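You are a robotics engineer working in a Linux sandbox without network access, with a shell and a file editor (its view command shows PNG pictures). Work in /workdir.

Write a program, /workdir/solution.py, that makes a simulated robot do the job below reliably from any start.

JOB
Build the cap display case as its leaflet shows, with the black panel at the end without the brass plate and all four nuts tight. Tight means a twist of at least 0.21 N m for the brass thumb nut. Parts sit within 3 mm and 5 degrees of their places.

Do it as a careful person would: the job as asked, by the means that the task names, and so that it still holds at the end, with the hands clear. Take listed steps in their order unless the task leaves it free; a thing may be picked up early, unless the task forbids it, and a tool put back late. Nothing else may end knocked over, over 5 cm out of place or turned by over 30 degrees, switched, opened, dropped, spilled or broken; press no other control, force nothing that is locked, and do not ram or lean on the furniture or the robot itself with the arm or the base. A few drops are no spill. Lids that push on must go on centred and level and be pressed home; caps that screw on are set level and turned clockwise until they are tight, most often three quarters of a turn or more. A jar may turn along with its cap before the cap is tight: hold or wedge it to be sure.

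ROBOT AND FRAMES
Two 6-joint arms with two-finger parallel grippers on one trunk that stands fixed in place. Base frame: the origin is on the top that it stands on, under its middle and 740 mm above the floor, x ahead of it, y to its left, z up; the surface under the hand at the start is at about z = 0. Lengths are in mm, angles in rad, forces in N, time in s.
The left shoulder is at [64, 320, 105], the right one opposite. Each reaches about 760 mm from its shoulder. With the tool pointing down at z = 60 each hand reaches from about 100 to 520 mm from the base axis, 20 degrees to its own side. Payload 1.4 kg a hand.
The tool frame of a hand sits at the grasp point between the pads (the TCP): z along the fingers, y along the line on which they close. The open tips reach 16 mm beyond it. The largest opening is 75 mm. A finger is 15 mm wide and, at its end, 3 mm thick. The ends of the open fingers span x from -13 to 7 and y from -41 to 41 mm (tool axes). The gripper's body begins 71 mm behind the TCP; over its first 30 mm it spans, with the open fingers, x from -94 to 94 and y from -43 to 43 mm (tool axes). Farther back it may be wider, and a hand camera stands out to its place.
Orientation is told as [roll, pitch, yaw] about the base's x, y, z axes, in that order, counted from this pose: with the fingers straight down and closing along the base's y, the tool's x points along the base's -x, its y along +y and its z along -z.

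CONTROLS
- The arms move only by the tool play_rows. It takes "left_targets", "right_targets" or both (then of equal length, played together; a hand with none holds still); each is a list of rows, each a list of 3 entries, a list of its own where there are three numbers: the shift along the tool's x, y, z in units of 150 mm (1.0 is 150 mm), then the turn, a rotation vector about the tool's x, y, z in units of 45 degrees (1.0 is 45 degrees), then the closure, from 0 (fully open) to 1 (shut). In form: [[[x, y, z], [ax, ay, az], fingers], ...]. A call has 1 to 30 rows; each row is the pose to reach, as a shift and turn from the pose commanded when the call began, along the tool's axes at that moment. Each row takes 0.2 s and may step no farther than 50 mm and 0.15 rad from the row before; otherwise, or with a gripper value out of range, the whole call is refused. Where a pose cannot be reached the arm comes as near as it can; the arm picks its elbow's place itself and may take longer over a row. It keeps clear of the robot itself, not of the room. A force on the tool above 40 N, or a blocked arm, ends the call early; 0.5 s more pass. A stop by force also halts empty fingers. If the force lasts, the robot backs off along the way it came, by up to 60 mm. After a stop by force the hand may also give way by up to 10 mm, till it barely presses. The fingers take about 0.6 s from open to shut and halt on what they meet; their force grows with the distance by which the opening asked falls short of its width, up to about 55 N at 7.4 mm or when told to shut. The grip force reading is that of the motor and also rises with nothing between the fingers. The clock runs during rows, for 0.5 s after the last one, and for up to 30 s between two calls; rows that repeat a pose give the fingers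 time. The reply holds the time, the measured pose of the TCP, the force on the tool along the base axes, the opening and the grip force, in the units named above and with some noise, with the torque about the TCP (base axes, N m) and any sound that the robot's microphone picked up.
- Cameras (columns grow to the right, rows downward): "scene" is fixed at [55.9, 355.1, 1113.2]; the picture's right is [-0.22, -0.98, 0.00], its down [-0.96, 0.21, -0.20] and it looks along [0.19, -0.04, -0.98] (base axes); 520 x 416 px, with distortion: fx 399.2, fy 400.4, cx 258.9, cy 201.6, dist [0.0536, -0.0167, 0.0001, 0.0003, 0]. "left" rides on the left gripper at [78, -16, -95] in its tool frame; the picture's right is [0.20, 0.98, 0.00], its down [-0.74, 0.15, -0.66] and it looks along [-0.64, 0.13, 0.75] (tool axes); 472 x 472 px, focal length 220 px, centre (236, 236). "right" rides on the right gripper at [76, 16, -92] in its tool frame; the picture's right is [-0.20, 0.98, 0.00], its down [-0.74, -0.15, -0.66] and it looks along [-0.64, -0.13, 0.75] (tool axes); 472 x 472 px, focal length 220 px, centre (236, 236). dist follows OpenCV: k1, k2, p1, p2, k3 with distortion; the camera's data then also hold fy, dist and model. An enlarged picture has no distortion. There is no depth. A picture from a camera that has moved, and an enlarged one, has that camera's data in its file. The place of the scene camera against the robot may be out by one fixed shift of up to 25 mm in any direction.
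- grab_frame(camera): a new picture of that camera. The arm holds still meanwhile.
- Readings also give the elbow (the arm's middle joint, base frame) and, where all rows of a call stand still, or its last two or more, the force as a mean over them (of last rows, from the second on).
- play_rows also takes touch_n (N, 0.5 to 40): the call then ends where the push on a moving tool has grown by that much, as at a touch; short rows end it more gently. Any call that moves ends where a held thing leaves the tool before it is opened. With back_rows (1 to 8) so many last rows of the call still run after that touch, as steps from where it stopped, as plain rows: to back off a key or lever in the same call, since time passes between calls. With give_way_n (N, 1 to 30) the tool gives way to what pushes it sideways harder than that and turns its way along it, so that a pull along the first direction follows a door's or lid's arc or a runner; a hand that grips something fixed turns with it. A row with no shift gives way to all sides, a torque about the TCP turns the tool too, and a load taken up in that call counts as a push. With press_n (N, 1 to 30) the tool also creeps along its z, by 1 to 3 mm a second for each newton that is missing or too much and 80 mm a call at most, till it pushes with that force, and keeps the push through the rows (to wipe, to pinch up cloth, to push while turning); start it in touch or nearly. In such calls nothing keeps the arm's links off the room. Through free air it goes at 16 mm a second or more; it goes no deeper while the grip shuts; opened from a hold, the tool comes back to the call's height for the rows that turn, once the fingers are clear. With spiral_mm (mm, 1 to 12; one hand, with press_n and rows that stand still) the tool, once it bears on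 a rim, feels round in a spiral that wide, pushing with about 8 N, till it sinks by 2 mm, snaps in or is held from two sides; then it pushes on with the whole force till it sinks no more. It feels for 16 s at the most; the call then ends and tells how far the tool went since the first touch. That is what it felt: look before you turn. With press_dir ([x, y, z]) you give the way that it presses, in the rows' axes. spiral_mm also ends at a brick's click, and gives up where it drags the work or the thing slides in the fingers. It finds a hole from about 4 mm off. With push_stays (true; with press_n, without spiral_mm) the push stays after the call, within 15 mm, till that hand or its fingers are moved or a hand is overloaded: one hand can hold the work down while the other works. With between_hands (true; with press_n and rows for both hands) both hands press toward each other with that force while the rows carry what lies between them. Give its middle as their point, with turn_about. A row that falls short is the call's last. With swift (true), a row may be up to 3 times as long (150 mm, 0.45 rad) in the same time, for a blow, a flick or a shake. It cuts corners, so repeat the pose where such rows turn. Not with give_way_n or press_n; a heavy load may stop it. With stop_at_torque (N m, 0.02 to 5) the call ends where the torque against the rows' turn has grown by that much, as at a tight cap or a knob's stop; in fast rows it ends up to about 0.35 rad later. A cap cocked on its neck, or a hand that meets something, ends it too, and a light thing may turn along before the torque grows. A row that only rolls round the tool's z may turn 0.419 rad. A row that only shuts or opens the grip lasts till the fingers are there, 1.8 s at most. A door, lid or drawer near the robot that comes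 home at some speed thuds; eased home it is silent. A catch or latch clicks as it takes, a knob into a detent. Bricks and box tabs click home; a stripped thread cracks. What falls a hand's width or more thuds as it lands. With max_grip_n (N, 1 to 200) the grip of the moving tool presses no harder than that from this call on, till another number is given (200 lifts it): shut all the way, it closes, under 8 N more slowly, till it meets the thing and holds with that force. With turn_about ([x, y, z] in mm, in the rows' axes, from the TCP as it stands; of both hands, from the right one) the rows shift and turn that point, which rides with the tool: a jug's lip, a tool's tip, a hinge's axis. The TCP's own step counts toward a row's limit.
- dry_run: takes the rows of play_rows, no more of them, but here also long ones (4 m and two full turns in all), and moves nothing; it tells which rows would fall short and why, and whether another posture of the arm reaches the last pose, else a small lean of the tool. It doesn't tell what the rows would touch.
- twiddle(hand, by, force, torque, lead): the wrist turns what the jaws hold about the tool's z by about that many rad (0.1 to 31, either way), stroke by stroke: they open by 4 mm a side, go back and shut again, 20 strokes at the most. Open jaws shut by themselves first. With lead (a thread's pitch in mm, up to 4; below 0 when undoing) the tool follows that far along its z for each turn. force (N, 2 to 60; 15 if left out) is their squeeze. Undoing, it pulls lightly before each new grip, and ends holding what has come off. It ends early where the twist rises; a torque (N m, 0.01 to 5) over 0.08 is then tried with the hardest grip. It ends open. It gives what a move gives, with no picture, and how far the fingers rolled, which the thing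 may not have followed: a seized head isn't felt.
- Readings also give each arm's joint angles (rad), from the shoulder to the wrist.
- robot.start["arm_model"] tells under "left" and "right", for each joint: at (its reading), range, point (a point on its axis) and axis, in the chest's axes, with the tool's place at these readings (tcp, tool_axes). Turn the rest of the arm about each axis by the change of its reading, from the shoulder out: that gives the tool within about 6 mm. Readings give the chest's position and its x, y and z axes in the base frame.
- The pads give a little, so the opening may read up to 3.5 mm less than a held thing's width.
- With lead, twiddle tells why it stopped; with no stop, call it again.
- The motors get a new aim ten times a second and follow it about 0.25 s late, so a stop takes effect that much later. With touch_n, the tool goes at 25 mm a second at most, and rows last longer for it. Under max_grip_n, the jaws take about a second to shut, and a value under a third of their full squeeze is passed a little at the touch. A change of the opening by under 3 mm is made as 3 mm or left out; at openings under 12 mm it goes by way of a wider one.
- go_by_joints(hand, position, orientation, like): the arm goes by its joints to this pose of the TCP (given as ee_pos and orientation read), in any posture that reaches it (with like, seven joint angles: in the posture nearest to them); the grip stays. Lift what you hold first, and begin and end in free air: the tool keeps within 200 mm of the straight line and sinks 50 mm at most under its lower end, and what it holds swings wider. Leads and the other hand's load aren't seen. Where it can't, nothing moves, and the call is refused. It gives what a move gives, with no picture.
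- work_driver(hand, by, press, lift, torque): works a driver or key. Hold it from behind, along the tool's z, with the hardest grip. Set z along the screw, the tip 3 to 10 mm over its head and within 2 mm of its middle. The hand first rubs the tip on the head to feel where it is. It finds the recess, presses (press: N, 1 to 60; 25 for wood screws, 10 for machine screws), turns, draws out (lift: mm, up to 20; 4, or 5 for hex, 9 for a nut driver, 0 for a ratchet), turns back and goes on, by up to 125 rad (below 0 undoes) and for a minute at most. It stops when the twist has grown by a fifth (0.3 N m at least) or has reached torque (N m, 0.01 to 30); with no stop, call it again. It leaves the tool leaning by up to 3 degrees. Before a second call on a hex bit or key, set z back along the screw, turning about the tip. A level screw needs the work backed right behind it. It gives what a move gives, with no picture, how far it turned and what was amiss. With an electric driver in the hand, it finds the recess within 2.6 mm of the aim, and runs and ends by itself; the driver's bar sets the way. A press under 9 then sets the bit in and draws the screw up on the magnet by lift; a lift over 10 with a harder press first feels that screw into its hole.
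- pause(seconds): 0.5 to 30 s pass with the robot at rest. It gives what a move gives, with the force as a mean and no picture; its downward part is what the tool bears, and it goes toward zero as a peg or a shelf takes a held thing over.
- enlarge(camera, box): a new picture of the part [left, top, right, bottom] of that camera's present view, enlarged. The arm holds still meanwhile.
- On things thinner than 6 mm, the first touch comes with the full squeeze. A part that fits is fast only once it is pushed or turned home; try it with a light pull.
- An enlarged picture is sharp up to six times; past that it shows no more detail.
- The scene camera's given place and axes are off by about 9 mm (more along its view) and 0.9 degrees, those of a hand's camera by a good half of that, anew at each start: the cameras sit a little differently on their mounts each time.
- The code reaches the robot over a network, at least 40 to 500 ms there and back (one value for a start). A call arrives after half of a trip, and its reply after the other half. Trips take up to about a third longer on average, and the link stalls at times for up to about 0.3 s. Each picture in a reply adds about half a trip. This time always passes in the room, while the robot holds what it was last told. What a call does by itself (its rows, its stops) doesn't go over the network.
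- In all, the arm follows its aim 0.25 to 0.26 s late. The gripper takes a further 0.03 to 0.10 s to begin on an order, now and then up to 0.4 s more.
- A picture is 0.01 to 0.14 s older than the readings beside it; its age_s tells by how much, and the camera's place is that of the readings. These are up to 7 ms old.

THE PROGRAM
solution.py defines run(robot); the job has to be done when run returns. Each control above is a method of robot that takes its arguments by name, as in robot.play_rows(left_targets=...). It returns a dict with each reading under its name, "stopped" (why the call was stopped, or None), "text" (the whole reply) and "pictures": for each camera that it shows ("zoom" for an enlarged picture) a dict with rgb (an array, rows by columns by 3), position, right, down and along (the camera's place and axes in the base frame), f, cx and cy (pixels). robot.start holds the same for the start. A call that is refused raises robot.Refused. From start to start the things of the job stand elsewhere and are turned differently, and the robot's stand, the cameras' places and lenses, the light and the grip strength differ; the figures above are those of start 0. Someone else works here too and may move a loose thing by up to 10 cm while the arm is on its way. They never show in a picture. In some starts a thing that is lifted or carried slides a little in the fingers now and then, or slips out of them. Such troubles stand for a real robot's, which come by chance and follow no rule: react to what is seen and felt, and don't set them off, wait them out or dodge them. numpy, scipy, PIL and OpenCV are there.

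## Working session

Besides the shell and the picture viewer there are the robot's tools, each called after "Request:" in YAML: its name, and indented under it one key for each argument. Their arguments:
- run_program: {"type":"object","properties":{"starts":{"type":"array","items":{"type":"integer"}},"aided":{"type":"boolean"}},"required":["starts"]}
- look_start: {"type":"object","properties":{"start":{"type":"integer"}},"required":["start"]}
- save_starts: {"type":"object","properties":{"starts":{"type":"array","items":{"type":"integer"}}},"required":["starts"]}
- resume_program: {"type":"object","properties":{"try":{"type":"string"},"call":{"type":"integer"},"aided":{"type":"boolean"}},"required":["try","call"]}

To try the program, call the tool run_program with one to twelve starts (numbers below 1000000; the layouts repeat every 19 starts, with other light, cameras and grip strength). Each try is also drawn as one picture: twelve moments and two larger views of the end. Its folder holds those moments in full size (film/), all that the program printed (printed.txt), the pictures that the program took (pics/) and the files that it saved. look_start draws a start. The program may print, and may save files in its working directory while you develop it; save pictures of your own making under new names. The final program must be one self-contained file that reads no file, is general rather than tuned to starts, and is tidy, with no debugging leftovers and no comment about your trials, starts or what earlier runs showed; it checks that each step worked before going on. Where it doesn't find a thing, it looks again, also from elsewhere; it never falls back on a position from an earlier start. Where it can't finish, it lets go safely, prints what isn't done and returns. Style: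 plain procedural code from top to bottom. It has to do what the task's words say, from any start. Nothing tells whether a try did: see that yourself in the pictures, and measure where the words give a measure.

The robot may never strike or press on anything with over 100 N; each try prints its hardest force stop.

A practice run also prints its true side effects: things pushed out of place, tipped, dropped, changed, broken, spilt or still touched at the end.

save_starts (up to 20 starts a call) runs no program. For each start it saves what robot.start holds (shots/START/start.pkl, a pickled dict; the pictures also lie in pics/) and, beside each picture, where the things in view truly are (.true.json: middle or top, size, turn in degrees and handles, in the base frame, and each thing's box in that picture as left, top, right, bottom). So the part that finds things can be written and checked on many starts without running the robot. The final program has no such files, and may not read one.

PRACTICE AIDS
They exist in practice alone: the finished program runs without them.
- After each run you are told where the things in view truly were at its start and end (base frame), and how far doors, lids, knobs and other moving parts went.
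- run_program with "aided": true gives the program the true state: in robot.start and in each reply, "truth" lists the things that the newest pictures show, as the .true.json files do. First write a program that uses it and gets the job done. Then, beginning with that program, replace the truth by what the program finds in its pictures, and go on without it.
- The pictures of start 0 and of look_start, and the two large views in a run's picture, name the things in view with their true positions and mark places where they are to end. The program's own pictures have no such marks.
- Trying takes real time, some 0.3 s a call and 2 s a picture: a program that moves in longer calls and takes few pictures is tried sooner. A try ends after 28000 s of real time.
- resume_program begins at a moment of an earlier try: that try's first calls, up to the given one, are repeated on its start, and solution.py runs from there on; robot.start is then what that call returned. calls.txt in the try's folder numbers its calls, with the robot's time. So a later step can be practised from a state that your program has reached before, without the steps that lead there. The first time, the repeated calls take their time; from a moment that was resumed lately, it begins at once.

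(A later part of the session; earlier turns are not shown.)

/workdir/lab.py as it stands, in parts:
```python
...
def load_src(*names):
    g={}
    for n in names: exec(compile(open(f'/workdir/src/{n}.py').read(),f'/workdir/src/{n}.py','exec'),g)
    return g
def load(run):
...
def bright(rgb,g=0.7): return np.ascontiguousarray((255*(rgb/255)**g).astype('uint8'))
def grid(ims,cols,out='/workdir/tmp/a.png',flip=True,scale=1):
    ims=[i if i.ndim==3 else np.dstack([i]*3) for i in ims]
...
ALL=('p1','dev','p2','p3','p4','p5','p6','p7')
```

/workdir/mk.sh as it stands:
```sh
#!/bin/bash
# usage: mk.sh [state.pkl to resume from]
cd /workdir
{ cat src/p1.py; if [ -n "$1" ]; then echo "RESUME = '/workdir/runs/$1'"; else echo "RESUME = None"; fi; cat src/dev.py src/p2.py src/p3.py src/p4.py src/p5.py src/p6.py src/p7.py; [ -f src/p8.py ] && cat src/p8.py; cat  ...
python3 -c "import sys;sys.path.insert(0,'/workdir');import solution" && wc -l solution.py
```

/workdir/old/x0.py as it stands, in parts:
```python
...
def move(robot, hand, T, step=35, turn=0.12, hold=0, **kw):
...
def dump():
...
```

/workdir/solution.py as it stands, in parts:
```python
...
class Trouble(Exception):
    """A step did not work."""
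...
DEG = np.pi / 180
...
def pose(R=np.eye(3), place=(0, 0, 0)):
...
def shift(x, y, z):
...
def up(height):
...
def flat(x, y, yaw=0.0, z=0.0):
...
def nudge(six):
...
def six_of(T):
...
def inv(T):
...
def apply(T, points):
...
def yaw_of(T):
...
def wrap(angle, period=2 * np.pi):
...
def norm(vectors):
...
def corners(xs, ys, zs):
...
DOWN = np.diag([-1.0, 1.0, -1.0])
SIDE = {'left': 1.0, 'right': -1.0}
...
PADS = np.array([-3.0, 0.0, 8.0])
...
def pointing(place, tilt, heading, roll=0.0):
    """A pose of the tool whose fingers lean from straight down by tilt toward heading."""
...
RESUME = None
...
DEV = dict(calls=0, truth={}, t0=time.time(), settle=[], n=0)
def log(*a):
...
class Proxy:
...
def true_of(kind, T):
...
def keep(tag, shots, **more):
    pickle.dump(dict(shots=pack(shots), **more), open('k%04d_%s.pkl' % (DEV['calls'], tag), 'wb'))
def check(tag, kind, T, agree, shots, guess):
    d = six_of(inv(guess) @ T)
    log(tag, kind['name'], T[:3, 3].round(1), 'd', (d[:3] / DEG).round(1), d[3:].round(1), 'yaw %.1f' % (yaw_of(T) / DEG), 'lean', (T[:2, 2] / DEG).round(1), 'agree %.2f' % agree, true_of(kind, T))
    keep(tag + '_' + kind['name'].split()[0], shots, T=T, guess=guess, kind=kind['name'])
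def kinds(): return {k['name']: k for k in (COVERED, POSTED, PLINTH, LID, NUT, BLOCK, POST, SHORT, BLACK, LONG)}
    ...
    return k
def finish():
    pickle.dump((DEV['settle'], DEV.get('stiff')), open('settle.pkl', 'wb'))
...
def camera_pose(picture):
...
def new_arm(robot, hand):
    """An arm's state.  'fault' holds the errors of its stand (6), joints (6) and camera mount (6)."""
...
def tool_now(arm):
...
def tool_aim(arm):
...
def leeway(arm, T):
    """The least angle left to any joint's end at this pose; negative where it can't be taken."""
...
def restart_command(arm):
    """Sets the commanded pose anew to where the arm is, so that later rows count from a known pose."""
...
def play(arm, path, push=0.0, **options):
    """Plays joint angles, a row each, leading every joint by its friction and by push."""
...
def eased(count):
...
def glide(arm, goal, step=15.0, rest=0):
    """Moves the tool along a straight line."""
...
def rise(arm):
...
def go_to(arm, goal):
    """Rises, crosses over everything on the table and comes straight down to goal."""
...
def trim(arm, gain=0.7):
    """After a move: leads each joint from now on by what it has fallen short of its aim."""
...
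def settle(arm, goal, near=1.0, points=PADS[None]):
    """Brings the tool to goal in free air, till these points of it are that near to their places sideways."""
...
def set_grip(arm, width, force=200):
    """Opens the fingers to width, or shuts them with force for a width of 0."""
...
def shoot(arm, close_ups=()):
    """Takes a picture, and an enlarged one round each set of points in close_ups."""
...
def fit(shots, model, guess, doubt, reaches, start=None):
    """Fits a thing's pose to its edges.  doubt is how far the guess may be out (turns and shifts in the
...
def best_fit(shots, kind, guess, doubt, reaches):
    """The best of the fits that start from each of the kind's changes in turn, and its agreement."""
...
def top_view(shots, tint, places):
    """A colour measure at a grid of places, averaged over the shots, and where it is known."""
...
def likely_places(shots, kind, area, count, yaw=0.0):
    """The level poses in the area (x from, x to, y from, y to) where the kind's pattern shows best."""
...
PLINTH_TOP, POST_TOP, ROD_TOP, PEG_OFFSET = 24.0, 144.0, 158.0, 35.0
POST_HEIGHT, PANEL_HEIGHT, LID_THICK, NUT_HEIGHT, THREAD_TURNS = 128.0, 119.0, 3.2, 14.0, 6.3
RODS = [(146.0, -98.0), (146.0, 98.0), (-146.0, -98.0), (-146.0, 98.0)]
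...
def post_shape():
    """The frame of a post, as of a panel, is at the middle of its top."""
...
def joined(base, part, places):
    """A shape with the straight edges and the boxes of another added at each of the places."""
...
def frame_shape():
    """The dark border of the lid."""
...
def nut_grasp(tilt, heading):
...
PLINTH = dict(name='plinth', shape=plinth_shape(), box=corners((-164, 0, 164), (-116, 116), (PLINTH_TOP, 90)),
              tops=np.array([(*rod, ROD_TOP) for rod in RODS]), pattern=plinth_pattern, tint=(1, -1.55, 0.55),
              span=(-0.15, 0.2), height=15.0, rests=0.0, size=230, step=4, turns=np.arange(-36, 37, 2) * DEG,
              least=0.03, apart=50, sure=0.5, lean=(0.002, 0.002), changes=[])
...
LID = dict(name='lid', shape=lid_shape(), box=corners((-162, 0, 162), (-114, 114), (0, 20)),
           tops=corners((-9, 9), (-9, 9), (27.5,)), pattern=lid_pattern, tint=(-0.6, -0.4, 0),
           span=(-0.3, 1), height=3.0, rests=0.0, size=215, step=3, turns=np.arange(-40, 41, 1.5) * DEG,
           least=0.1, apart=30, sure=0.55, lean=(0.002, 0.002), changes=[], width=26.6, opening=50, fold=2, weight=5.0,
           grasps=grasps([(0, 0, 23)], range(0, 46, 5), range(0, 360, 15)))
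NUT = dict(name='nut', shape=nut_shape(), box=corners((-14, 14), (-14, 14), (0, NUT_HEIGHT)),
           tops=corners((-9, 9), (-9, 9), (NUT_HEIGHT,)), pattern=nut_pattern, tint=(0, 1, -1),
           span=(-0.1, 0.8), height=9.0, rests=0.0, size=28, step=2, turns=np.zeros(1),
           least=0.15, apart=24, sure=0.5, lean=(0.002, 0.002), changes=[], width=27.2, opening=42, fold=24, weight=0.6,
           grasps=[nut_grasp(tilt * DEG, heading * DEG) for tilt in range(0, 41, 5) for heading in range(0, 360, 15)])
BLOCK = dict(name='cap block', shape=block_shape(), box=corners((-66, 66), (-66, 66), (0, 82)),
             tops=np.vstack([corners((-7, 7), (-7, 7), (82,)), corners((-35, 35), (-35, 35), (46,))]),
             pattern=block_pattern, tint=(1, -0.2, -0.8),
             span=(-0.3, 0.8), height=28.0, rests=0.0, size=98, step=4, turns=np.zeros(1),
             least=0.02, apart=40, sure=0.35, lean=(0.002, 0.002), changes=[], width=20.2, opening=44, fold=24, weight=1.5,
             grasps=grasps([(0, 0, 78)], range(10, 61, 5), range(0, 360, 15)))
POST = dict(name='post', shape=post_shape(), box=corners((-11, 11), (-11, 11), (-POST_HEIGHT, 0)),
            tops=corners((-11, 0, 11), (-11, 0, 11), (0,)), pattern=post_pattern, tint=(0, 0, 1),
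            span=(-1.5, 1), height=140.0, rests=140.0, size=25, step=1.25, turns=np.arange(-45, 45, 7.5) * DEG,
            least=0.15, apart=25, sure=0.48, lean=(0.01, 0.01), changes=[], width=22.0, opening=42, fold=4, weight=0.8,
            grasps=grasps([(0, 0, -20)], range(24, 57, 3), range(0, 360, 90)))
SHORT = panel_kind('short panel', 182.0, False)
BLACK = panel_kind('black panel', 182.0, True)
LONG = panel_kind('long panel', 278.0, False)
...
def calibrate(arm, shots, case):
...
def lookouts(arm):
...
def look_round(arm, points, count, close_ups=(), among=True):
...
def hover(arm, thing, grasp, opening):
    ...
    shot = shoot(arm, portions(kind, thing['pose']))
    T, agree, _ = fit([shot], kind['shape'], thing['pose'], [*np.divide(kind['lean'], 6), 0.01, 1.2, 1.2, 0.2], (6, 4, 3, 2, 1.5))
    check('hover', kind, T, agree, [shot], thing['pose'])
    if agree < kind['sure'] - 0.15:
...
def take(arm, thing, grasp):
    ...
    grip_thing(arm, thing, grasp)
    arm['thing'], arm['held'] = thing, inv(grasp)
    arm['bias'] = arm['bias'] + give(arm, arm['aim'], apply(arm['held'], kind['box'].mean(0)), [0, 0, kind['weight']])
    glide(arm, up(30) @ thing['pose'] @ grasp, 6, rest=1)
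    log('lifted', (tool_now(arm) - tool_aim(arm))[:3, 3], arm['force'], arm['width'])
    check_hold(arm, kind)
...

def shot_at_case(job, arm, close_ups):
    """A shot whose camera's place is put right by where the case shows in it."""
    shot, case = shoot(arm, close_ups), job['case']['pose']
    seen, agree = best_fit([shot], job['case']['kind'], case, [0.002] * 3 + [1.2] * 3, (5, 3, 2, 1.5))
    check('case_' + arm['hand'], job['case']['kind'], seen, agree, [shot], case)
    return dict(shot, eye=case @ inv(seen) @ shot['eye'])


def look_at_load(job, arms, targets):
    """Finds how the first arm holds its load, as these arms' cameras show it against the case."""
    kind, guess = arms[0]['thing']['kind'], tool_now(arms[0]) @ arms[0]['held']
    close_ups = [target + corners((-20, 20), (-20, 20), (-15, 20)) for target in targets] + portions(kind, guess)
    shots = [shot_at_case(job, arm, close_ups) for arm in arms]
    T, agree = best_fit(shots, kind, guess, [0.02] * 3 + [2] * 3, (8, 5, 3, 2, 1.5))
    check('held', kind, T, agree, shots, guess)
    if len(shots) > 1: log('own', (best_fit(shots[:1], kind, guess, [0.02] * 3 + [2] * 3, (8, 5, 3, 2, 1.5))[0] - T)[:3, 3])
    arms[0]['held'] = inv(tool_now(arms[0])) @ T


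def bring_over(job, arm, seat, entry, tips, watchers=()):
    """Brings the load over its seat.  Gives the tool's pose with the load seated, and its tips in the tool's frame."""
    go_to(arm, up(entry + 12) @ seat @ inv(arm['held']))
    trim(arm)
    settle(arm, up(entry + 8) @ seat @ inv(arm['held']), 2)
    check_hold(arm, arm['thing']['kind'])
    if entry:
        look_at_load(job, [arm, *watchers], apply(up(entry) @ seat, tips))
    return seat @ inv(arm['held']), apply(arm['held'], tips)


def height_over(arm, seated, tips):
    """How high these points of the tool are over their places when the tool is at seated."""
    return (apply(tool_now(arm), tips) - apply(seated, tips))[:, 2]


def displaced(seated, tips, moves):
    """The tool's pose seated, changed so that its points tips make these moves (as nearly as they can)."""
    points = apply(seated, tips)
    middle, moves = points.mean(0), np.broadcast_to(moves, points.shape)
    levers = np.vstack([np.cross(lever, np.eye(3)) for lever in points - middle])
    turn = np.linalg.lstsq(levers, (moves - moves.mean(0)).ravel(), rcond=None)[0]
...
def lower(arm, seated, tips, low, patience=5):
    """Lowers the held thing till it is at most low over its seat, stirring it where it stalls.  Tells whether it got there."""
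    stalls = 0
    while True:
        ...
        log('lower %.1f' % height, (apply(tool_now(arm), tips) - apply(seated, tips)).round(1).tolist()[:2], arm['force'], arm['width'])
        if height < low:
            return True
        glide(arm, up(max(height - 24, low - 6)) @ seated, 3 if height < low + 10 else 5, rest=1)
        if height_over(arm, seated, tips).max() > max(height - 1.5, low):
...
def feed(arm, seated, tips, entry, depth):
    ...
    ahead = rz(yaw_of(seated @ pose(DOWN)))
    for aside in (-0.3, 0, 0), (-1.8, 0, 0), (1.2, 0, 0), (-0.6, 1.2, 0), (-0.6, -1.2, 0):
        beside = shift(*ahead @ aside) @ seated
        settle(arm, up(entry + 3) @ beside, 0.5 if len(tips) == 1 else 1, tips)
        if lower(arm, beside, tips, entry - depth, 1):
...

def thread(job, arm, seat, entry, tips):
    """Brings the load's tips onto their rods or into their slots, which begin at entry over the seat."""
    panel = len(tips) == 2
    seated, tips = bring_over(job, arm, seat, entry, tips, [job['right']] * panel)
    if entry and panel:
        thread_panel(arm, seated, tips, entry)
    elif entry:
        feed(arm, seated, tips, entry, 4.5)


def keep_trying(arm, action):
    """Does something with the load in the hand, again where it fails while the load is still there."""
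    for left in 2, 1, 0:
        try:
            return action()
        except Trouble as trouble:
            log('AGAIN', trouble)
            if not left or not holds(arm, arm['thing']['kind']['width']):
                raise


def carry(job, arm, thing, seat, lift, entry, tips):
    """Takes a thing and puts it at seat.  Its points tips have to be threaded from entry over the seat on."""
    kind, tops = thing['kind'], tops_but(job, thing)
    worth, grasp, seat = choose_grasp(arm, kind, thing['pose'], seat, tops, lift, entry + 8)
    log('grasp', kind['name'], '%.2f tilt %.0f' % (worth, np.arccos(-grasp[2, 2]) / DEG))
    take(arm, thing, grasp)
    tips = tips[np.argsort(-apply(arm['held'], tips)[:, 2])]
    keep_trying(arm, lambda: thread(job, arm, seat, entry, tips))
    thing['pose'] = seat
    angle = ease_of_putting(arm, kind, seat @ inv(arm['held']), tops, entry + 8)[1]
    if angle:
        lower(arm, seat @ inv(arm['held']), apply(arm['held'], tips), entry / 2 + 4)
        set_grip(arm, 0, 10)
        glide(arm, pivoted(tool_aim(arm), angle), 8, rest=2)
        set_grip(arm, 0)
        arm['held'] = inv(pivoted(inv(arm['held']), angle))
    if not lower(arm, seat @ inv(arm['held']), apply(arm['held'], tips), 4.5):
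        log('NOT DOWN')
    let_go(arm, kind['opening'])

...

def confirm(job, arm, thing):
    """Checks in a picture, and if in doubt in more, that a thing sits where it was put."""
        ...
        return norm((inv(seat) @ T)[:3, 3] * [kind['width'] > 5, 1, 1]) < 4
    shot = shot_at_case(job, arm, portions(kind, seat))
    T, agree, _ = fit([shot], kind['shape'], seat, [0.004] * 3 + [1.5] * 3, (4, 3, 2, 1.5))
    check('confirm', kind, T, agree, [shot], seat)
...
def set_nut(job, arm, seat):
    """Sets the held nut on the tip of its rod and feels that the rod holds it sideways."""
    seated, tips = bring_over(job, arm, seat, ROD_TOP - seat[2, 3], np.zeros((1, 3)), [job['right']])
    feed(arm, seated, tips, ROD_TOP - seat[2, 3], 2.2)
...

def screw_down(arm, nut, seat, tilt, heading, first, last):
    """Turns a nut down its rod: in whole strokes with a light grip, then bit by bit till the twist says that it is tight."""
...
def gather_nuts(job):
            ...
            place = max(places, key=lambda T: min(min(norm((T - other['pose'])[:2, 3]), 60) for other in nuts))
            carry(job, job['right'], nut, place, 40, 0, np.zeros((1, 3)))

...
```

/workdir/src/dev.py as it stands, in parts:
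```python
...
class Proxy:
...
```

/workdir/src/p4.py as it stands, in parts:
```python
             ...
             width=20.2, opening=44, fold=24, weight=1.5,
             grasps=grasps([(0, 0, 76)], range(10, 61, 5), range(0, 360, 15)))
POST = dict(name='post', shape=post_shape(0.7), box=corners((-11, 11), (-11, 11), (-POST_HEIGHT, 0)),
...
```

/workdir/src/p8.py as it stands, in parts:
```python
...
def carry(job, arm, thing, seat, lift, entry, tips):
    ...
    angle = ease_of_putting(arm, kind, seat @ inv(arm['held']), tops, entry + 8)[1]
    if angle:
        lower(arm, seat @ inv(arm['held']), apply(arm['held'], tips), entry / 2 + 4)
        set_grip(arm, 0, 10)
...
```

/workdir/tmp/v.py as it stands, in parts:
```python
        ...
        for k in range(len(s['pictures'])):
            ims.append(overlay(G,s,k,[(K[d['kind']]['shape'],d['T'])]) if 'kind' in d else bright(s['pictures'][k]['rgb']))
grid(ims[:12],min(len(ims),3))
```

```bash
cd /workdir; cat > tmp/ed.py <<'E'
def sub(p,pairs):
    p='/workdir/src/'+p+'.py'; s=open(p).read()
    for a,b in pairs:
        assert s.count(a)==1,(p,a,s.count(a))
        s=s.replace(a,b)
    open(p,'w').write(s)
def cut(p,a,b,new):
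    p='/workdir/src/'+p+'.py'; s=open(p).read(); i=s.index(a); j=s.index(b,i) if b else len(s)
    open(p,'w').write(s[:i]+new+s[j:])
E
python3 - <<'E'
import sys; sys.path.insert(0,'/workdir/tmp')
from ed import *
sub('p4',[("(0, 0, 76)]","(0, 0, 78)]")])
sub('p8',[
("""    T, agree, _ = fit([shot], kind['shape'], thing['pose'], [*np.divide(kind['lean'], 6), 0.01, 1.2, 1.2, 0.2], (6, 4, 3, 2, 1.5))
""","""    doubt = [*np.divide(kind['lean'], 6), 0.01, 1.2, 1.2, 0.2]
    T, agree = best_fit([shot], dict(kind, changes=[LATTICE]), thing['pose'], doubt, (6, 4, 3, 2, 1.5))
"""),
("""    arm['thing'], arm['held'] = thing, inv(grasp)
""","""    arm['thing'], arm['held'], arm['taken at'] = thing, inv(grasp), thing['pose'] @ grasp
"""),
("""    glide(arm, up(30) @ thing['pose'] @ grasp, 6, rest=1)
""","""    glide(arm, up(30) @ arm['taken at'], 6, rest=1)
""")])
cut('p8','def shot_at_case','def height_over','''def shot_at_case(job, arm, close_ups):
    """A shot whose camera's place is put right by where the case shows in it, and how well the case agrees."""
    shot, case = shoot(arm, close_ups), job['case']['pose']
    seen, agree = best_fit([shot], job['case']['kind'], case, [0.002] * 3 + [1.2] * 3, (5, 3, 2, 1.5))
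    check('case_' + arm['hand'], job['case']['kind'], seen, agree, [shot], case)
    return dict(shot, eye=case @ inv(seen) @ shot['eye']), agree


def fit_load(shots, kind, tool, held):
    """The pose of a held thing, which may have slid down or pivoted between the pads, and its agreement."""
    pivots = [inv(held) @ pivoted(np.eye(4), angle * DEG) @ held for angle in (-8, -4, 4, 8)]
    slides = np.arange(0, min(np.ptp(kind['box'][:, 2]) / 3, 36), 4)
    fits = [best_fit(shots, dict(kind, changes=[]), tool @ held @ up(-slide), [0.02] * 3 + [2] * 3, (8, 5, 3, 2, 1.5))
            for slide in slides]
    T = fits[np.argmax([agree for _, agree in fits] - slides / 2000)][0]
    return best_fit(shots, dict(kind, changes=[pivots]), T, [0.02] * 3 + [2] * 3, (3, 2, 1.5))


def look_at_load(job, arm, targets):
    """Finds how the arm holds its load, as the hands' cameras show it against the case.
    A nut is too well hidden for the other hand's camera."""
    kind, guess = arm['thing']['kind'], tool_now(arm) @ arm['held']
    close_ups = [target + corners((-20, 20), (-20, 20), (-15, 25)) for target in targets] + portions(kind, guess)
    arms = [arm] if kind is NUT else [arm, job[OTHER[arm['hand']]]]
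    shots, case_agrees = zip(*[shot_at_case(job, each, close_ups) for each in arms])
    T, agree = fit_load(shots, kind, tool_now(arm), arm['held'])
    check('held', kind, T, agree, shots, guess, held=arm['held'])
    if len(arms) > 1 and max(case_agrees) < 0.3:
        raise Trouble('the plinth is no longer in its place')
    if agree < 0.35:
        raise Trouble(f"the {kind['name']} is not to be seen in the fingers")
    arm['held'] = inv(tool_now(arm)) @ T


def hold_over(arm, seat, height):
    """Holds the load still at a height over its seat."""
    go_to(arm, up(height + 4) @ seat @ inv(arm['held']))
    trim(arm)
    settle(arm, up(height) @ seat @ inv(arm['held']), 2)
    check_hold(arm, arm['thing']['kind'])


def bring_over(job, arm, seat, entry, tips):
    """Brings the load to just over entry, with a look at it from higher up and another from there.
    Gives the tool's pose with the load seated, and its tips in the tool's frame."""
    gaps = [gap for gap in range(14, 33, 2) if leeway(arm, up(entry + gap + 4) @ seat @ inv(arm['held'])) > 0.01]
    for gap in gaps[-1:] + [8]:
        hold_over(arm, seat, entry + gap)
        look_at_load(job, arm, apply(up(entry) @ seat, tips))
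    return seat @ inv(arm['held']), apply(arm['held'], tips)


def off_line(arm, seated, tips):
    """How far these points of the tool are, at the most, beside their places when the tool is at seated."""
    return norm((apply(tool_now(arm), tips) - apply(seated, tips))[:, :2]).max()


''')
sub('p8',[
('''    """Lowers the held thing till it is at most low over its seat, stirring it where it stalls.  Tells whether it got there."""
''','''    """Lowers the held thing to at most low over its seat, stirring it where it stalls.  Tells whether it got there."""
'''),
("""        if height < low:
            return True
""","""        if off_line(arm, seated, tips) > 8:
            return False
        if height < low:
            return True
"""),
("""    for aside in (-0.3, 0, 0), (-1.8, 0, 0), (1.2, 0, 0), (-0.6, 1.2, 0), (-0.6, -1.2, 0):
        beside = shift(*ahead @ aside) @ seated
""","""    for aside in (-0.3, 0), (-1.8, 0), (1.2, 0), (-0.5, 1.3), (-0.5, -1.3), (-3.3, 0), (2.7, 0):
        beside = shift(*ahead @ [*aside, 0]) @ seated
""")])
cut('p8','def thread(job','def confirm','''def thread(job, arm, seat, entry, tips):
    """Brings the load's tips onto their rods or into their slots, which begin at entry over the seat,
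    and a low thing all the way down, a tall one half way."""
    seated, spots = bring_over(job, arm, seat, entry, tips)
    if len(tips) == 2:
        thread_panel(arm, seated, spots, entry)
    else:
        feed(arm, seated, spots, entry, 4.5)
    if not lower(arm, seated, spots, entry / 2 + 4 if entry > 50 else 4.5):
        raise Trouble('it does not go down')
    if entry > 50:
        look_at_load(job, arm, apply(up(entry) @ seat, tips))
        log('half way %.1f' % off_line(arm, seat @ inv(arm['held']), apply(arm['held'], tips)))
        if off_line(arm, seat @ inv(arm['held']), apply(arm['held'], tips)) > 6.5:
            raise Trouble('it has gone down beside its place')


def keep_trying(arm, action):
    """Does something with the load in the hand, again where it fails while the load is still there."""
    for left in 3, 2, 1, 0:
        try:
            return action()
        except Trouble as trouble:
            log('AGAIN', trouble)
            if not left or not holds(arm, arm['thing']['kind']['width']):
                raise


def carry(job, arm, thing, seat, lift, entry, tips):
    """Takes a thing and puts it at seat.  Its points tips have to be threaded from entry over the seat on."""
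    kind, tops = thing['kind'], tops_but(job, thing)
    worth, grasp, seat = choose_grasp(arm, kind, thing['pose'], seat, tops, lift, entry + 8)
    log('grasp', kind['name'], '%.2f tilt %.0f' % (worth, np.arccos(-grasp[2, 2]) / DEG), apply(grasp, PADS))
    take(arm, thing, grasp)
    tips = tips[np.argsort(-apply(arm['held'], tips)[:, 2])]
    keep_trying(arm, lambda: thread(job, arm, seat, entry, tips) if entry else hold_over(arm, seat, 8))
    thing['pose'], arm['thing'] = seat, None
    angle = ease_of_putting(arm, kind, seat @ inv(arm['held']), tops, entry + 8)[1]
    if angle and entry:
        set_grip(arm, 0, 10)
        glide(arm, pivoted(tool_aim(arm), angle), 8, rest=2)
        set_grip(arm, 0)
        arm['held'] = inv(pivoted(inv(arm['held']), angle))
    down = lower(arm, seat @ inv(arm['held']), apply(arm['held'], tips), 4.5)
    log('DOWN' if down else 'NOT DOWN')
    let_go(arm, kind['opening'])


def put_down(arm):
    """Sets what the hand still holds back where it was taken, as far down as it goes, and opens the hand.
    A thing that it has lost is taken to be under it."""
    thing = arm['thing']
    if thing and norm((tool_aim(arm) - arm['taken at'])[:2, 3]) > 12:
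        if holds(arm, thing['kind']['width']):
            go_to(arm, up(60) @ arm['taken at'])
            trim(arm)
            settle(arm, up(55) @ arm['taken at'], 0.7)
        else:
            under = tool_now(arm) @ arm['held']
            thing['pose'] = flat(*under[:2, 3], yaw_of(under), thing['kind']['rests'])
    if thing and holds(arm, thing['kind']['width']):
        lower(arm, arm['taken at'], apply(arm['held'], [thing['kind']['box'].mean(0)]), 4.5)
    if arm['grip'] == 1:
        let_go(arm, min(arm['width'] + 20, 75))
    rise(arm)


''')
sub('p8',[
("    shot = shot_at_case(job, arm, portions(kind, seat))\n","    shot, _ = shot_at_case(job, arm, portions(kind, seat))\n"),
("np.zeros((1, 3)), [job['right']])","np.zeros((1, 3)))")])
cut('p8','def screw_down',None,'''def screw_down(arm, seat, turns, tilt, heading, first, last):
    """Turns a nut down its rod, about so many turns: in whole strokes with a light grip, then bit by bit
    till the twist says that it is tight."""
    while turns > -THREAD_TURNS - 1:
        place, near_end = up(max(turns, 0)) @ seat, turns < 0.9
        set_grip(arm, 0, 200 if near_end else 15)
        check_hold(arm, NUT)
        headings = np.linspace(heading, last, int((heading - last) / (7 * DEG)) + 2 if near_end else 2)
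        for start, end in zip(headings, headings[1:]):
            turns -= (start - end) / (2 * np.pi)
            swing(arm, place, tilt, start, end)
            log('twist %.2f' % turns, arm['torque'][2], arm['width'])
            if near_end and arm['torque'][2] > 0.46:
                return
        set_grip(arm, 38)
        swing(arm, place, tilt, last, first)
        trim(arm, 0.4)
        heading = first
    raise Trouble('the nut does not get tight')


''')
E
cat > src/p9.py <<'E'
# ---------------------------------------------------------------- finding the parts

PLINTH_AREA, LID_AREA = (220, 430, 60, 400, 0, 0), (200, 460, -260, 160, 0, 0)
POST_AREA, BLOCK_AREA = (20, 450, 400, 780, 0, 0), (280, 680, 420, 800, 0, 0)
PANEL_AREA, NUT_AREA = (180, 500, 300, 680, 0, 0), (60, 660, -440, 140, 0, 0)


def parts(job, kind, built=False):
    return [thing for thing in job['things'] if thing['kind'] is kind and thing['built'] == built]


def learn_errors(job, hand):
    """Finds the plinth and learns an arm's errors from pictures of it."""
    for guess in candidates(job, PLINTH, [PLINTH_AREA], 1):
        arm, points = alone(job, hand), apply(guess, corners((-150, 0, 150), (-100, 0, 100), (PLINTH_TOP,)))
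        shots = look_round(arm, points, 20, portions(PLINTH, guess))
        case = calibrate(arm, shots, guess)
        log('cal', hand, np.array(DEV['cal']), guess[:2, 3], yaw_of(guess) / DEG, None if case is None else np.r_[case[:2, 3], yaw_of(case) / DEG], arm['fault'][:6])
        if case is None: keep('cal_' + hand, shots)  # dev
        if case is not None:
            arm['lookouts'] = lookouts(arm)
            return case
    raise Trouble('the plinth is not to be seen clearly')


def plate_end(arm, case):
    """Tells at which end of the plinth the brass plate is: -1 for the near one, 1 for the far one."""
    spots = apply(case, corners((-164.5,), np.linspace(-60, 60, 25), (11, 15, 19)))
    sights = np.array([inv(eye @ case)[:3, 3] for eye in arm['lookouts'][1]]) - [-164.5, 0, 15]
    facing, shots = np.maximum(-sights[:, 0], 0) / norm(sights), []
    for _ in range(3):
        shots += look_round(arm, spots, 3, favour=facing ** 3)
        yellow, known = top_view(shots, NUT['tint'], spots.reshape(25, 3, 3))
        contrast = yellow[7:18].mean() - (yellow[:4].mean() + yellow[21:].mean()) / 2
        log('plate', contrast, known.mean())
        keep('plate', shots)
        if known.all() and contrast > 0.1:
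            return -1
    if not known.all():
        raise Trouble("the plinth's end is not to be seen")
    return 1


def get_ready(job):
    """Learns the errors of both arms and of the scene camera, and where the plinth is."""
    left, right = job['left'], job['right']
    for arm in left, right:
        if 'lookouts' not in arm:
            play(arm, [arm['q'] - [0, 0.5 * part, 0, 0, 0, 0] for part in eased(8)])
            restart_command(arm)
            arm['lookouts'] = lookouts(arm)
    case = job['case']['pose'] = learn_errors(job, 'left')
    DEV['frame'] = case.copy()
    job['plate'] = plate_end(left, case)
    shots = overview(job, PLINTH, near(case, 40))
    for guess in likely_places(shots, PLINTH, near(case, 70), 1):
        seen, agree, _ = fit(shots, PLINTH['shape'], guess, [0.015, 0.015, 0.05, 10, 10, 25], (14, 10, 7, 5, 3, 2))
        check('scene', PLINTH, seen, agree, shots, case)
        if agree > 0.3:
            job['scene camera'] = case @ inv(seen) @ job['scene camera']
    right['fault'][:6] = six_of(case @ inv(learn_errors(job, 'right')) @ nudge(right['fault'][:6]))
    right['lookouts'] = lookouts(right)


def find_case(job):
    """Looks where the plinth is now, and takes all that is on it to have moved along."""
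    before = job['case']['pose']
    T = search(job, job['case']['kind'], 1, [PLINTH_AREA], [before])[0]
    for thing in job['things']:
        if thing['built'] or (abs((inv(before) @ thing['pose'])[:2, 3]) < (164, 116)).all():
            thing['pose'] = flat(*T[:2, 3], yaw_of(T)) @ inv(before) @ thing['pose']


def find(job, kind, count, home, allowed=lambda T: True):
    """Finds those of so many parts that are not built in yet."""
    last, built = ([thing['pose'] for thing in parts(job, kind, state)] for state in (False, True))
    found = search(job, kind, count - len(built), [home], last, built, allowed)
    job['things'] = [thing for thing in job['things'] if thing['kind'] is not kind or thing['built']]
    job['things'] += [dict(kind=kind, pose=T, built=False) for T in found]


def find_posts(job):
    find(job, POST, 4, POST_AREA)


def find_block(job):
    find(job, BLOCK, 1, BLOCK_AREA)


def find_panels(job):
    """Finds the long panels first, and then the small ones in the other slots of the same rack."""
    find(job, LONG, 2, PANEL_AREA)
    longs = [panel['pose'] for panel in parts(job, LONG)]

    def fits(T):
        (x, _), gap = (inv(longs[0]) @ T)[:2, 3], min(abs((inv(long) @ T)[1, 3]) for long in longs)
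        in_rack = gap > 20 and abs(x) < 20 and abs(wrap(yaw_of(T) - yaw_of(longs[0]), np.pi)) < 0.07
        return in_rack or T[2, 3] > PLINTH_TOP + PANEL_HEIGHT - 5
    for kind in SHORT, BLACK:
        find(job, kind, 1, near(longs[0], 140), fits)


def find_lid(job):
    find(job, LID, 1, LID_AREA)


def the_lid(job):
    return next(thing for thing in job['things'] if thing['kind'] is LID)


def find_nuts(job):
    find(job, NUT, 4, NUT_AREA, lambda T: norm((T - the_lid(job)['pose'])[:2, 3]) > 25)


def find_parts(job):
    for finder in find_posts, find_block, find_panels, find_lid, find_nuts:
        finder(job)


# ---------------------------------------------------------------- making room

WORK_PLACE, LID_PLACE = flat(301, 99, 13 * DEG), flat(352, -156, 8 * DEG)


def on_lid(lid_pose, nut):
    """Whether a nut lies on the lid, clear of its knob and its holes."""
    x, y, z = (inv(lid_pose) @ nut['pose'])[:3, 3]
    return abs(x) < 120 and abs(y) < 85 and z > -5 and np.hypot(x, y) > 55


def on_rod(job, nut, rod):
    x, y, z = (inv(job['case']['pose']) @ nut['pose'])[:3, 3]
    return np.hypot(x - rod[0], y - rod[1]) < 4.5 and z > POST_TOP - 5


def gather_nuts(job):
    """Lays the nuts on the lid, which will bring them within the left hand's reach."""
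    lid, nuts = the_lid(job)['pose'], parts(job, NUT)
    places = [lid @ shift(*spot) for spot in corners((-60, 60), (-48, 48), (LID_THICK,))]
    for nut in nuts:
        if not on_lid(lid, nut) and not any(on_rod(job, nut, rod) for rod in RODS):
            place = max(places, key=lambda T: min(min(norm((T - other['pose'])[:2, 3]), 60) for other in nuts))
            worth = {hand: choose_grasp(job[hand], NUT, nut['pose'], place, tops_but(job, nut), 60, 8)[0] for hand in SIDE}
            carry(job, alone(job, max(worth, key=worth.get)), nut, place, 60, 0, np.zeros((1, 3)))


def lid_moved(job, start):
    """Takes the nuts on the lid to have come along with it from start."""
    for nut in parts(job, NUT):
        if on_lid(start, nut):
            nut['pose'] = the_lid(job)['pose'] @ inv(start) @ nut['pose']


def slide_lid(job):
    """Slides the lid, with the nuts on it, out of the plinth's way."""
    gather_nuts(job)
    arm, lid = alone(job, 'right'), the_lid(job)
    grasp = choose_grasp(arm, dict(LID, fold=1), lid['pose'], LID_PLACE, tops_but(job, lid), 40, 40)[1]
    grip_thing(arm, lid, grasp)
    start = lid['pose']
    haul(arm, pose(start[:3, :3], LID_PLACE[:3, 3]) @ grasp)
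    glide(arm, LID_PLACE @ grasp, 8, rest=1)
    let_go(arm, LID['opening'])
    T = locate(arm, LID, LID_PLACE)
    lid['pose'] = LID_PLACE if T is None else T
    lid_moved(job, start)
    if T is None:
        raise Trouble('the lid is not where it was slid to')


def drag_plinth(job, handle, thickness, move):
    """Drags the plinth by its peg or a rod; handle is the point of it for the pads."""
    arm, case = alone(job, 'left'), job['case']
    start, way, tops = apply(case['pose'], handle), np.arctan2(move[1], move[0]), tops_but(job, case)

    def grip_with(tilt, side):
        return pointing(start, tilt * DEG, way + side * DEG) @ shift(*-PADS)

    def worth(choice):
        eases = [ease(arm, shift(*part * move, 0) @ grip_with(*choice), tops, 50) for part in (0, 0.5, 1.1)]
        return min(*eases, 0.15) - choice[0] / 1000 - abs(abs(choice[1]) - 90) / 1000
    grip = grip_with(*max(itertools.product((0, 10, 20, 30), (-120, -90, -60, 60, 90, 120)), key=worth))
    log('drag', handle, move, 'tilt', np.arccos(-grip[2, 2]) / DEG, ease(arm, grip, tops, 50), ease(arm, shift(*move, 0) @ grip, tops, 50))
    grasp = inv(case['pose']) @ grip
    hover(arm, case, grasp, 36)
    close_in(arm, case['pose'] @ grasp)
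    set_grip(arm, 0)
    log('gripped', arm['width'])
    if not holds(arm, thickness):
        raise Trouble('the plinth is not in the fingers')
    haul(arm, shift(*move, 0) @ grip)
    lever = (start - case['pose'][:3, 3])[:2]
    turn = (lever[0] * move[1] - lever[1] * move[0]) / (135 ** 2 + lever @ lever)
    case['pose'] = flat(*apply(tool_now(arm), PADS)[:2], yaw_of(case['pose']) + turn) @ shift(-handle[0], -handle[1], 0)
    let_go(arm, 36)
    find_case(job)


def move_plinth(job):
    """Brings the plinth to where the left hand reaches all four rods from above."""
    pivot = np.array([80.0, 54.0, 0.0])
    for _ in range(8):
        case = job['case']['pose']
        off, turn = (apply(WORK_PLACE, pivot) - apply(case, pivot))[:2], wrap(yaw_of(WORK_PLACE) - yaw_of(case))
        log('plinth', six_of(inv(WORK_PLACE) @ case) * [57, 57, 57, 1, 1, 1], off, turn / DEG)
        if norm(apply(case, PLINTH['tops'])[:, :2] - apply(WORK_PLACE, PLINTH['tops'])[:, :2]).max() < 9:
            return
        if norm(off) > 6 + 60 * abs(turn):
            drag_plinth(job, (-job['plate'] * PEG_OFFSET, 0, 35), 12.0, off)
        else:
            rod = (*RODS[2], 118)
            turned = case @ shift(*pivot) @ flat(0, 0, turn) @ shift(*-pivot)
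            drag_plinth(job, rod, 5.5, (apply(turned, rod) - apply(case, rod))[:2] + off)
    raise Trouble('the plinth does not come to a place where the arm reaches all of it')


# ---------------------------------------------------------------- building

WATCHING = {'left': pointing((230, 380, 300), 50 * DEG, -60 * DEG), 'right': pointing((240, -170, 310), 55 * DEG, 70 * DEG)}


def build_in(job, hand, kind, seat, lift, entry, tips):
    """Puts a part at its seat on the plinth while the other hand's camera watches.
    One that is there already but not down is taken up again."""
    arm, seat, things = job[hand], job['case']['pose'] @ seat, parts(job, kind)
    stand_by(job[OTHER[hand]], WATCHING[OTHER[hand]])
    begun = [thing for thing in things if norm((thing['pose'] - seat)[:2, 3]) < 6]
    thing = max(begun or things,
                key=lambda thing: choose_grasp(arm, kind, thing['pose'], seat, tops_but(job, thing), lift, entry + 8)[0])
    if begun and thing['pose'][2, 3] - seat[2, 3] < entry - 50:
        lift, entry = 30, 0
    carry(job, arm, thing, seat, lift, entry, np.array(tips, float))
    confirm(job, arm, thing)
    thing['built'] = True


def add_to_case(job, edges, place):
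    """Makes a part's edges count as the case's from now on."""
    kind = job['case']['kind']
    job['case']['kind'] = dict(kind, shape=joined(kind['shape'], edges, place))


def put_block(job):
    build_in(job, 'left', BLOCK, flat(-job['plate'] * PEG_OFFSET, 0, 0, PLINTH_TOP), 40, 18, [(0, 0, 0)])


def put_post(job, rod):
    build_in(job, 'left', POST, flat(*rod, 0, POST_TOP), 70, 142, [(0, 0, -POST_HEIGHT)])
    add_to_case(job, post_shape(2.0), (*rod, POST_TOP))


def put_panel(job, kind, seat):
    ends = corners((kind['box'][:, 0].min(), kind['box'][:, 0].max()), (0,), (-PANEL_HEIGHT,))
    build_in(job, 'left', kind, up(PLINTH_TOP + PANEL_HEIGHT) @ seat, 130, 120, ends)


def put_end_panel(job, kind):
    end = job['plate'] * (-1 if kind is BLACK else 1)
    put_panel(job, kind, flat(146 * end, 0, np.pi / 2))


def put_lid(job):
    gather_nuts(job)
    start = the_lid(job)['pose']
    try:
        build_in(job, 'right', LID, up(POST_TOP), 170, ROD_TOP - POST_TOP, [(*rod, 0) for rod in RODS])
    finally:
        lid_moved(job, start)
    add_to_case(job, frame_shape(), (0, 0, POST_TOP))


def put_nut(job, rod):
    """Takes a nut from the lid, sets it on the rod and turns it tight.  One that is on the rod is turned on."""
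    gather_nuts(job)
    arm, seat = alone(job, 'left'), flat(*apply(job['case']['pose'], (*rod, 0))[:2], 0, NUT_SEAT)
    nut = min(parts(job, NUT), key=lambda nut: norm((nut['pose'] - seat)[:3, 3]))
    tops = tops_but(job, nut)
    tilt, first, last = best_stroke(arm, seat, tops)
    heading = (2 * first + last) / 3
    grasp = nut_grasp(tilt, heading)
    log('stroke', np.array([tilt, heading, first, last]) / DEG)
    if on_rod(job, nut, rod):
        turns = 0.8
        set_grip(arm, NUT['opening'])
        go_to(arm, up(30) @ seat @ grasp)
        close_in(arm, up(turns) @ seat @ grasp)
    else:
        turns, places = THREAD_TURNS, [flat(*nut['pose'][:2, 3], turn, NUT_SEAT) for turn in np.linspace(-1.5, 1.5, 21)]
        nut['pose'] = max(places, key=lambda T: ease(arm, T @ grasp, tops, 40) - abs(yaw_of(T)) / 50)
        take(arm, nut, grasp)
        keep_trying(arm, lambda: set_nut(job, arm, seat))
    nut['pose'], arm['thing'] = seat, None
    screw_down(arm, seat, turns, tilt, heading, first, last)
    let_go(arm, NUT['opening'])
    confirm(job, arm, nut)
    nut['built'] = True


# ---------------------------------------------------------------- the job

def plan():
    """The steps in their order: what each does, its function and arguments, and how its parts are found again."""
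    steps = [('finding the plinth', get_ready, (), ()), ('finding the parts', find_parts, (), ()),
             ('gathering the nuts', gather_nuts, (), (find_lid, find_nuts)),
             ('sliding the lid aside', slide_lid, (), (find_lid, find_nuts)),
             ('setting the plinth ready', move_plinth, (), (find_case,)),
             ('the cap block', put_block, (), (find_case, move_plinth, find_block))]
    steps += [(f'post {n}', put_post, (RODS[k],), (find_case, find_posts)) for n, k in enumerate((0, 3, 1, 2), 1)]
    steps += [(f"the {kind['name']}", put_end_panel, (kind,), (find_case, find_panels)) for kind in (SHORT, BLACK)]
    steps += [(f'long panel {n}', put_panel, (LONG, flat(0, y)), (find_case, find_panels)) for n, y in ((1, -98), (2, 98))]
    steps += [('the lid', put_lid, (), (find_case, find_lid, find_nuts)), ('finding the closed case', find_case, (), ())]
    return steps + [(f'nut {n}', put_nut, (rod,), (find_case, find_nuts)) for n, rod in enumerate(RODS, 1)]


def failures(robot):
    return Trouble, robot.Refused, np.linalg.LinAlgError


def clear_hands(job):
    """Puts down what the hands hold and takes them out of the way."""
    for arm in job['left'], job['right']:
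        for tries in range(4):
            try:
                arm['thing'] = arm['thing'] if tries < 2 else None
                put_down(arm)
                park(arm)
                break
            except failures(arm['robot']) as trouble:
                log('CLEAR', trouble)
                continue


def attempt(job, step, arguments, finders):
    """Does a step, looking anew after each failure.  Gives what went wrong in the end, or None."""
    problem = None
    for _ in range(5):
        try:
            for finder in finders if problem else ():
                finder(job)
            step(job, *arguments)
            return None
        except failures(job['left']['robot']) as trouble:
            log('TROUBLE', trouble)
            if DEV.get('halt') or problem == str(trouble) and 'not to be seen' in problem and 'fingers' not in problem: return str(trouble)  # dev
            problem = str(trouble)
            clear_hands(job)
    return problem


def run(robot):
    robot = Proxy(robot)  # dev
    case = dict(kind=PLINTH, pose=None, built=True)
    job = {} if RESUME else {'left': new_arm(robot, 'left'), 'right': new_arm(robot, 'right'), 'case': case, 'things': [case], 'scene camera': camera_pose(robot.start['pictures']['scene'])}  # dev
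    #final job = {'left': new_arm(robot, 'left'), 'right': new_arm(robot, 'right'), 'case': case, 'things': [case],
    #final        'scene camera': camera_pose(robot.start['pictures']['scene'])}
    first = restore(job, robot)  # dev
    steps = plan()
    for k, (_, step, arguments, finders) in enumerate(steps):
        if k < first: continue  # dev
        log('STEP', k, steps[k][0])
        problem = attempt(job, step, arguments, finders)
        if problem:
            print(f"Not done: {', '.join(name for name, *_ in steps[k:])}; {problem}.")
            break
        checkpoint(job, k + 1)
    else:
        print('The case is built and its four nuts are tight.')
    clear_hands(job)
    finish()
E
python3 - <<'E'
import sys; sys.path.insert(0,'/workdir/tmp')
from ed import *
cut('dev','def check(tag','def finish','''def check(tag, kind, T, agree, shots, guess, **more):
    d = six_of(inv(guess) @ T)
    log(tag, kind['name'], T[:3, 3].round(1), 'd', (d[:3] / DEG).round(1), d[3:].round(1), 'yaw %.1f' % (yaw_of(T) / DEG), 'lean', (T[:2, 2] / DEG).round(1), 'agree %.2f' % agree, true_of(kind, T))
    if kind['name'] == 'plinth': more['shape'] = kind['shape']
    keep(tag + '_' + kind['name'].split()[0], shots, T=T, guess=guess, kind=kind['name'], **more)
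def kinds(): return {k['name']: k for k in (PLINTH, LID, NUT, BLOCK, POST, SHORT, BLACK, LONG)}
def checkpoint(job, k):
    class P(pickle.Pickler):
        def persistent_id(s, o):
            if isinstance(o, Proxy): return 'robot'
            if isinstance(o, dict) and 'pattern' in o: return o['name']
    with open('state%d.pkl' % k, 'wb') as f: P(f).dump((job, k, {x: DEV.get(x) for x in ('calls', 'frame', 'true0')}))
    log('CHECKPOINT', k, 'real %.0f s' % (time.time() - DEV['t0']))
def load_state(path, robot=None):
    class U(pickle.Unpickler):
        def persistent_load(s, i): return robot if i == 'robot' else kinds().get(i, PLINTH)
    job, k, dev = U(open(path, 'rb')).load()
    for t in job['things']: t.setdefault('built', False)
    for t in job['things']:
        if t['built'] and t['kind'] in (POST, LID) if False else t['built'] and (t['kind'] is POST or t['kind'] is LID):
            place = (inv(job['case']['pose']) @ t['pose'])[:3, 3]
            add_to_case(job, post_shape(2.0) if t['kind'] is POST else frame_shape(), place)
    return job, k, dev
def restore(job, robot):
    if not RESUME: return 0
    old, k, dev = load_state(RESUME, robot)
    job.update(old); DEV.update(dev)
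    return k + ('/027_' in RESUME and k > 15)
''')
sub('dev',[("t['built'] and t['kind'] in (POST, LID) if False else ",""),("true_of(kind, T))\n    if kind","true_of(kind, T))\n    if kind")])
E
sed -i "s/^ALL=.*/ALL=('p1','dev','p2','p3','p4','p5','p6','p7','p8','p9')/" lab.py
sed -i "s/\[(K\[d\['kind'\]\]\['shape'\],d\['T'\])\]/[(d.get('shape') or K.get(d['kind'],K['plinth'])['shape'],d['T'])]/" tmp/v.py
./mk.sh; python3 -m pyflakes solution.py 2>&1 | head
```

```text
1884 solution.py
python3.13: No module named pyflakes
```

```bash
cd /workdir; python3 - <<'E'
import sys; sys.path.insert(0,'/workdir/tmp')
from ed import *
sub('p8',[("    if angle and entry:\n","    if angle:\n"),
("def put_down(arm):",'''def set_again(job, arm, thing, seat, tips):
    """Takes a tall thing that is on its rod or in its slots already, turns it true and sets it down."""
    kind, yaw = thing['kind'], yaw_of(thing['pose'])
    seat = flat(*seat[:2, 3], yaw - wrap(yaw - yaw_of(seat), 2 * np.pi / kind['fold']), seat[2, 3])
    grasp = choose_grasp(arm, dict(kind, fold=1), thing['pose'], seat, tops_but(job, thing), 30, 30)[1]
    take(arm, thing, grasp)
    glide(arm, up(30) @ seat @ grasp, 6, rest=1)
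    thing['pose'], arm['thing'] = seat, None
    lower(arm, seat @ grasp, apply(inv(grasp), tips), 4.5)
    let_go(arm, kind['opening'])


def put_down(arm):''')])
sub('p9',[("""    if begun and thing['pose'][2, 3] - seat[2, 3] < entry - 50:
        lift, entry = 30, 0
    carry(job, arm, thing, seat, lift, entry, np.array(tips, float))
""","""    if begun and -5 < thing['pose'][2, 3] - seat[2, 3] < entry - 50:
        set_again(job, arm, thing, seat, np.array(tips, float))
    else:
        carry(job, arm, thing, seat, lift, entry, np.array(tips, float))
""")])
E
cat > tmp/t4.py <<'E'
import sys; sys.path.insert(0,'/workdir')
from lab import *
G=load_src(*ALL); globals().update(G)
def state(f): return load_state('/workdir/runs/'+f)[0]
if __name__=='__main__':
  import os
  for st in (3,6,7,9,10,11,12):
    job=state(f'027_start{st}/state6.pkl'); arm=job['left']; t0=time.time()
    print(st,'watch leeway',[round(leeway(job[h],WATCHING[h]),2) for h in SIDE],end=' ')
    out=[]
    for k in (0,3,1,2):
        seat=job['case']['pose']@flat(*RODS[k],0,POST_TOP)
        res=[(choose_grasp(arm,POST,t['pose'],seat,tops_but(job,t),70,150),t) for t in parts(job,POST)]
        (w,g,s),t=max(res,key=lambda r:r[0][0])
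        e=ease_of_putting(arm,POST,s@g,tops_but(job,t),150)
        gaps=[gap for gap in range(14,33,2) if leeway(arm,up(142+gap+4)@s@g)>0.01]
        out.append('%.2f/t%.0f/z%.0f/p%.0f/g%s'%(w,np.arccos(-g[2,2])/DEG,apply(g,PADS)[2],e[1]/DEG,gaps[-1:]))
        t['pose']=s; t['built']=True
    for kind,seat in (SHORT,flat(-146,0,np.pi/2)),(BLACK,flat(146,0,np.pi/2)),(LONG,flat(0,-98)),(LONG,flat(0,98)):
        seat=job['case']['pose']@up(143)@seat
        res=[(choose_grasp(arm,kind,t['pose'],seat,tops_but(job,t),130,128),t) for t in parts(job,kind)]
        (w,g,s),t=max(res,key=lambda r:r[0][0])
        gaps=[gap for gap in range(14,33,2) if leeway(arm,up(120+gap+4)@s@g)>0.01]
        out.append('%.2f/t%.0f/x%.0f/z%.0f/g%s'%(w,np.arccos(-g[2,2])/DEG,*apply(g,PADS)[[0,2]],gaps[-1:]))
        t['pose']=s; t['built']=True
    print(*out,'%.0fs'%(time.time()-t0))
E
python3 tmp/t4.py
```

```text
3 watch leeway [np.float64(-0.84), np.float64(0.21)] 0.30/t54/z-44/p0/g[32] 0.03/t33/z-44/p24/g[] 0.31/t39/z-44/p0/g[32] 0.17/t33/z-20/p0/g[32] 0.21/t36/x-20/z-26/g[32] 0.08/t48/x0/z-16/g[20] 0.07/t52/x40/z-26/g[32] 0.18/t36/x40/z-26/g[32] 6s
6 watch leeway [np.float64(-0.82), np.float64(0.17)] 0.14/t51/z-32/p0/g[14] 0.04/t36/z-44/p24/g[20] 0.15/t36/z-20/p0/g[32] 0.18/t33/z-20/p0/g[32] 0.22/t36/x-20/z-26/g[32] 0.08/t48/x0/z-16/g[22] 0.07/t52/x40/z-26/g[32] 0.18/t36/x40/z-26/g[32] 5s
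7 watch leeway [np.float64(-0.84), np.float64(0.08)] 0.30/t54/z-44/p0/g[32] 0.02/t42/z-44/p32/g[30] 0.31/t39/z-44/p0/g[32] 0.30/t39/z-44/p0/g[32] 0.16/t32/x0/z-16/g[32] 0.07/t48/x0/z-16/g[18] 0.07/t56/x40/z-16/g[32] 0.17/t36/x40/z-26/g[32] 7s
9 watch leeway [np.float64(-0.75), np.float64(0.21)] 0.30/t54/z-44/p0/g[32] 0.07/t42/z-44/p24/g[32] 0.31/t39/z-44/p0/g[32] 0.30/t33/z-32/p0/g[32] 0.25/t36/x-20/z-16/g[32] 0.08/t48/x0/z-16/g[18] 0.10/t44/x40/z-26/g[22] 0.22/t32/x40/z-26/g[32] 6s
10 watch leeway [np.float64(-0.86), np.float64(0.09)] 0.28/t54/z-32/p0/g[28] -0.00/t36/z-44/p24/g[] 0.31/t39/z-44/p0/g[32] 0.28/t42/z-44/p0/g[32] 0.16/t36/x-20/z-16/g[32] 0.06/t52/x0/z-16/g[28] 0.08/t52/x40/z-26/g[32] 0.16/t36/x40/z-26/g[32] 7s
11 watch leeway [np.float64(-0.79), np.float64(0.17)] 0.21/t51/z-44/p0/g[24] 0.07/t39/z-32/p24/g[26] 0.28/t39/z-20/p0/g[32] 0.23/t39/z-44/p0/g[32] 0.18/t32/x0/z-16/g[32] 0.08/t44/x0/z-26/g[20] 0.09/t48/x40/z-26/g[26] 0.18/t36/x40/z-26/g[32] 6s
12 watch leeway [np.float64(-0.82), np.float64(0.13)] 0.18/t51/z-44/p0/g[22] 0.02/t42/z-44/p32/g[30] 0.31/t39/z-44/p0/g[32] 0.30/t39/z-44/p0/g[32] 0.16/t28/x0/z-26/g[32] 0.06/t48/x0/z-16/g[16] 0.08/t48/x40/z-26/g[22] 0.18/t36/x40/z-26/g[32] 7s
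```

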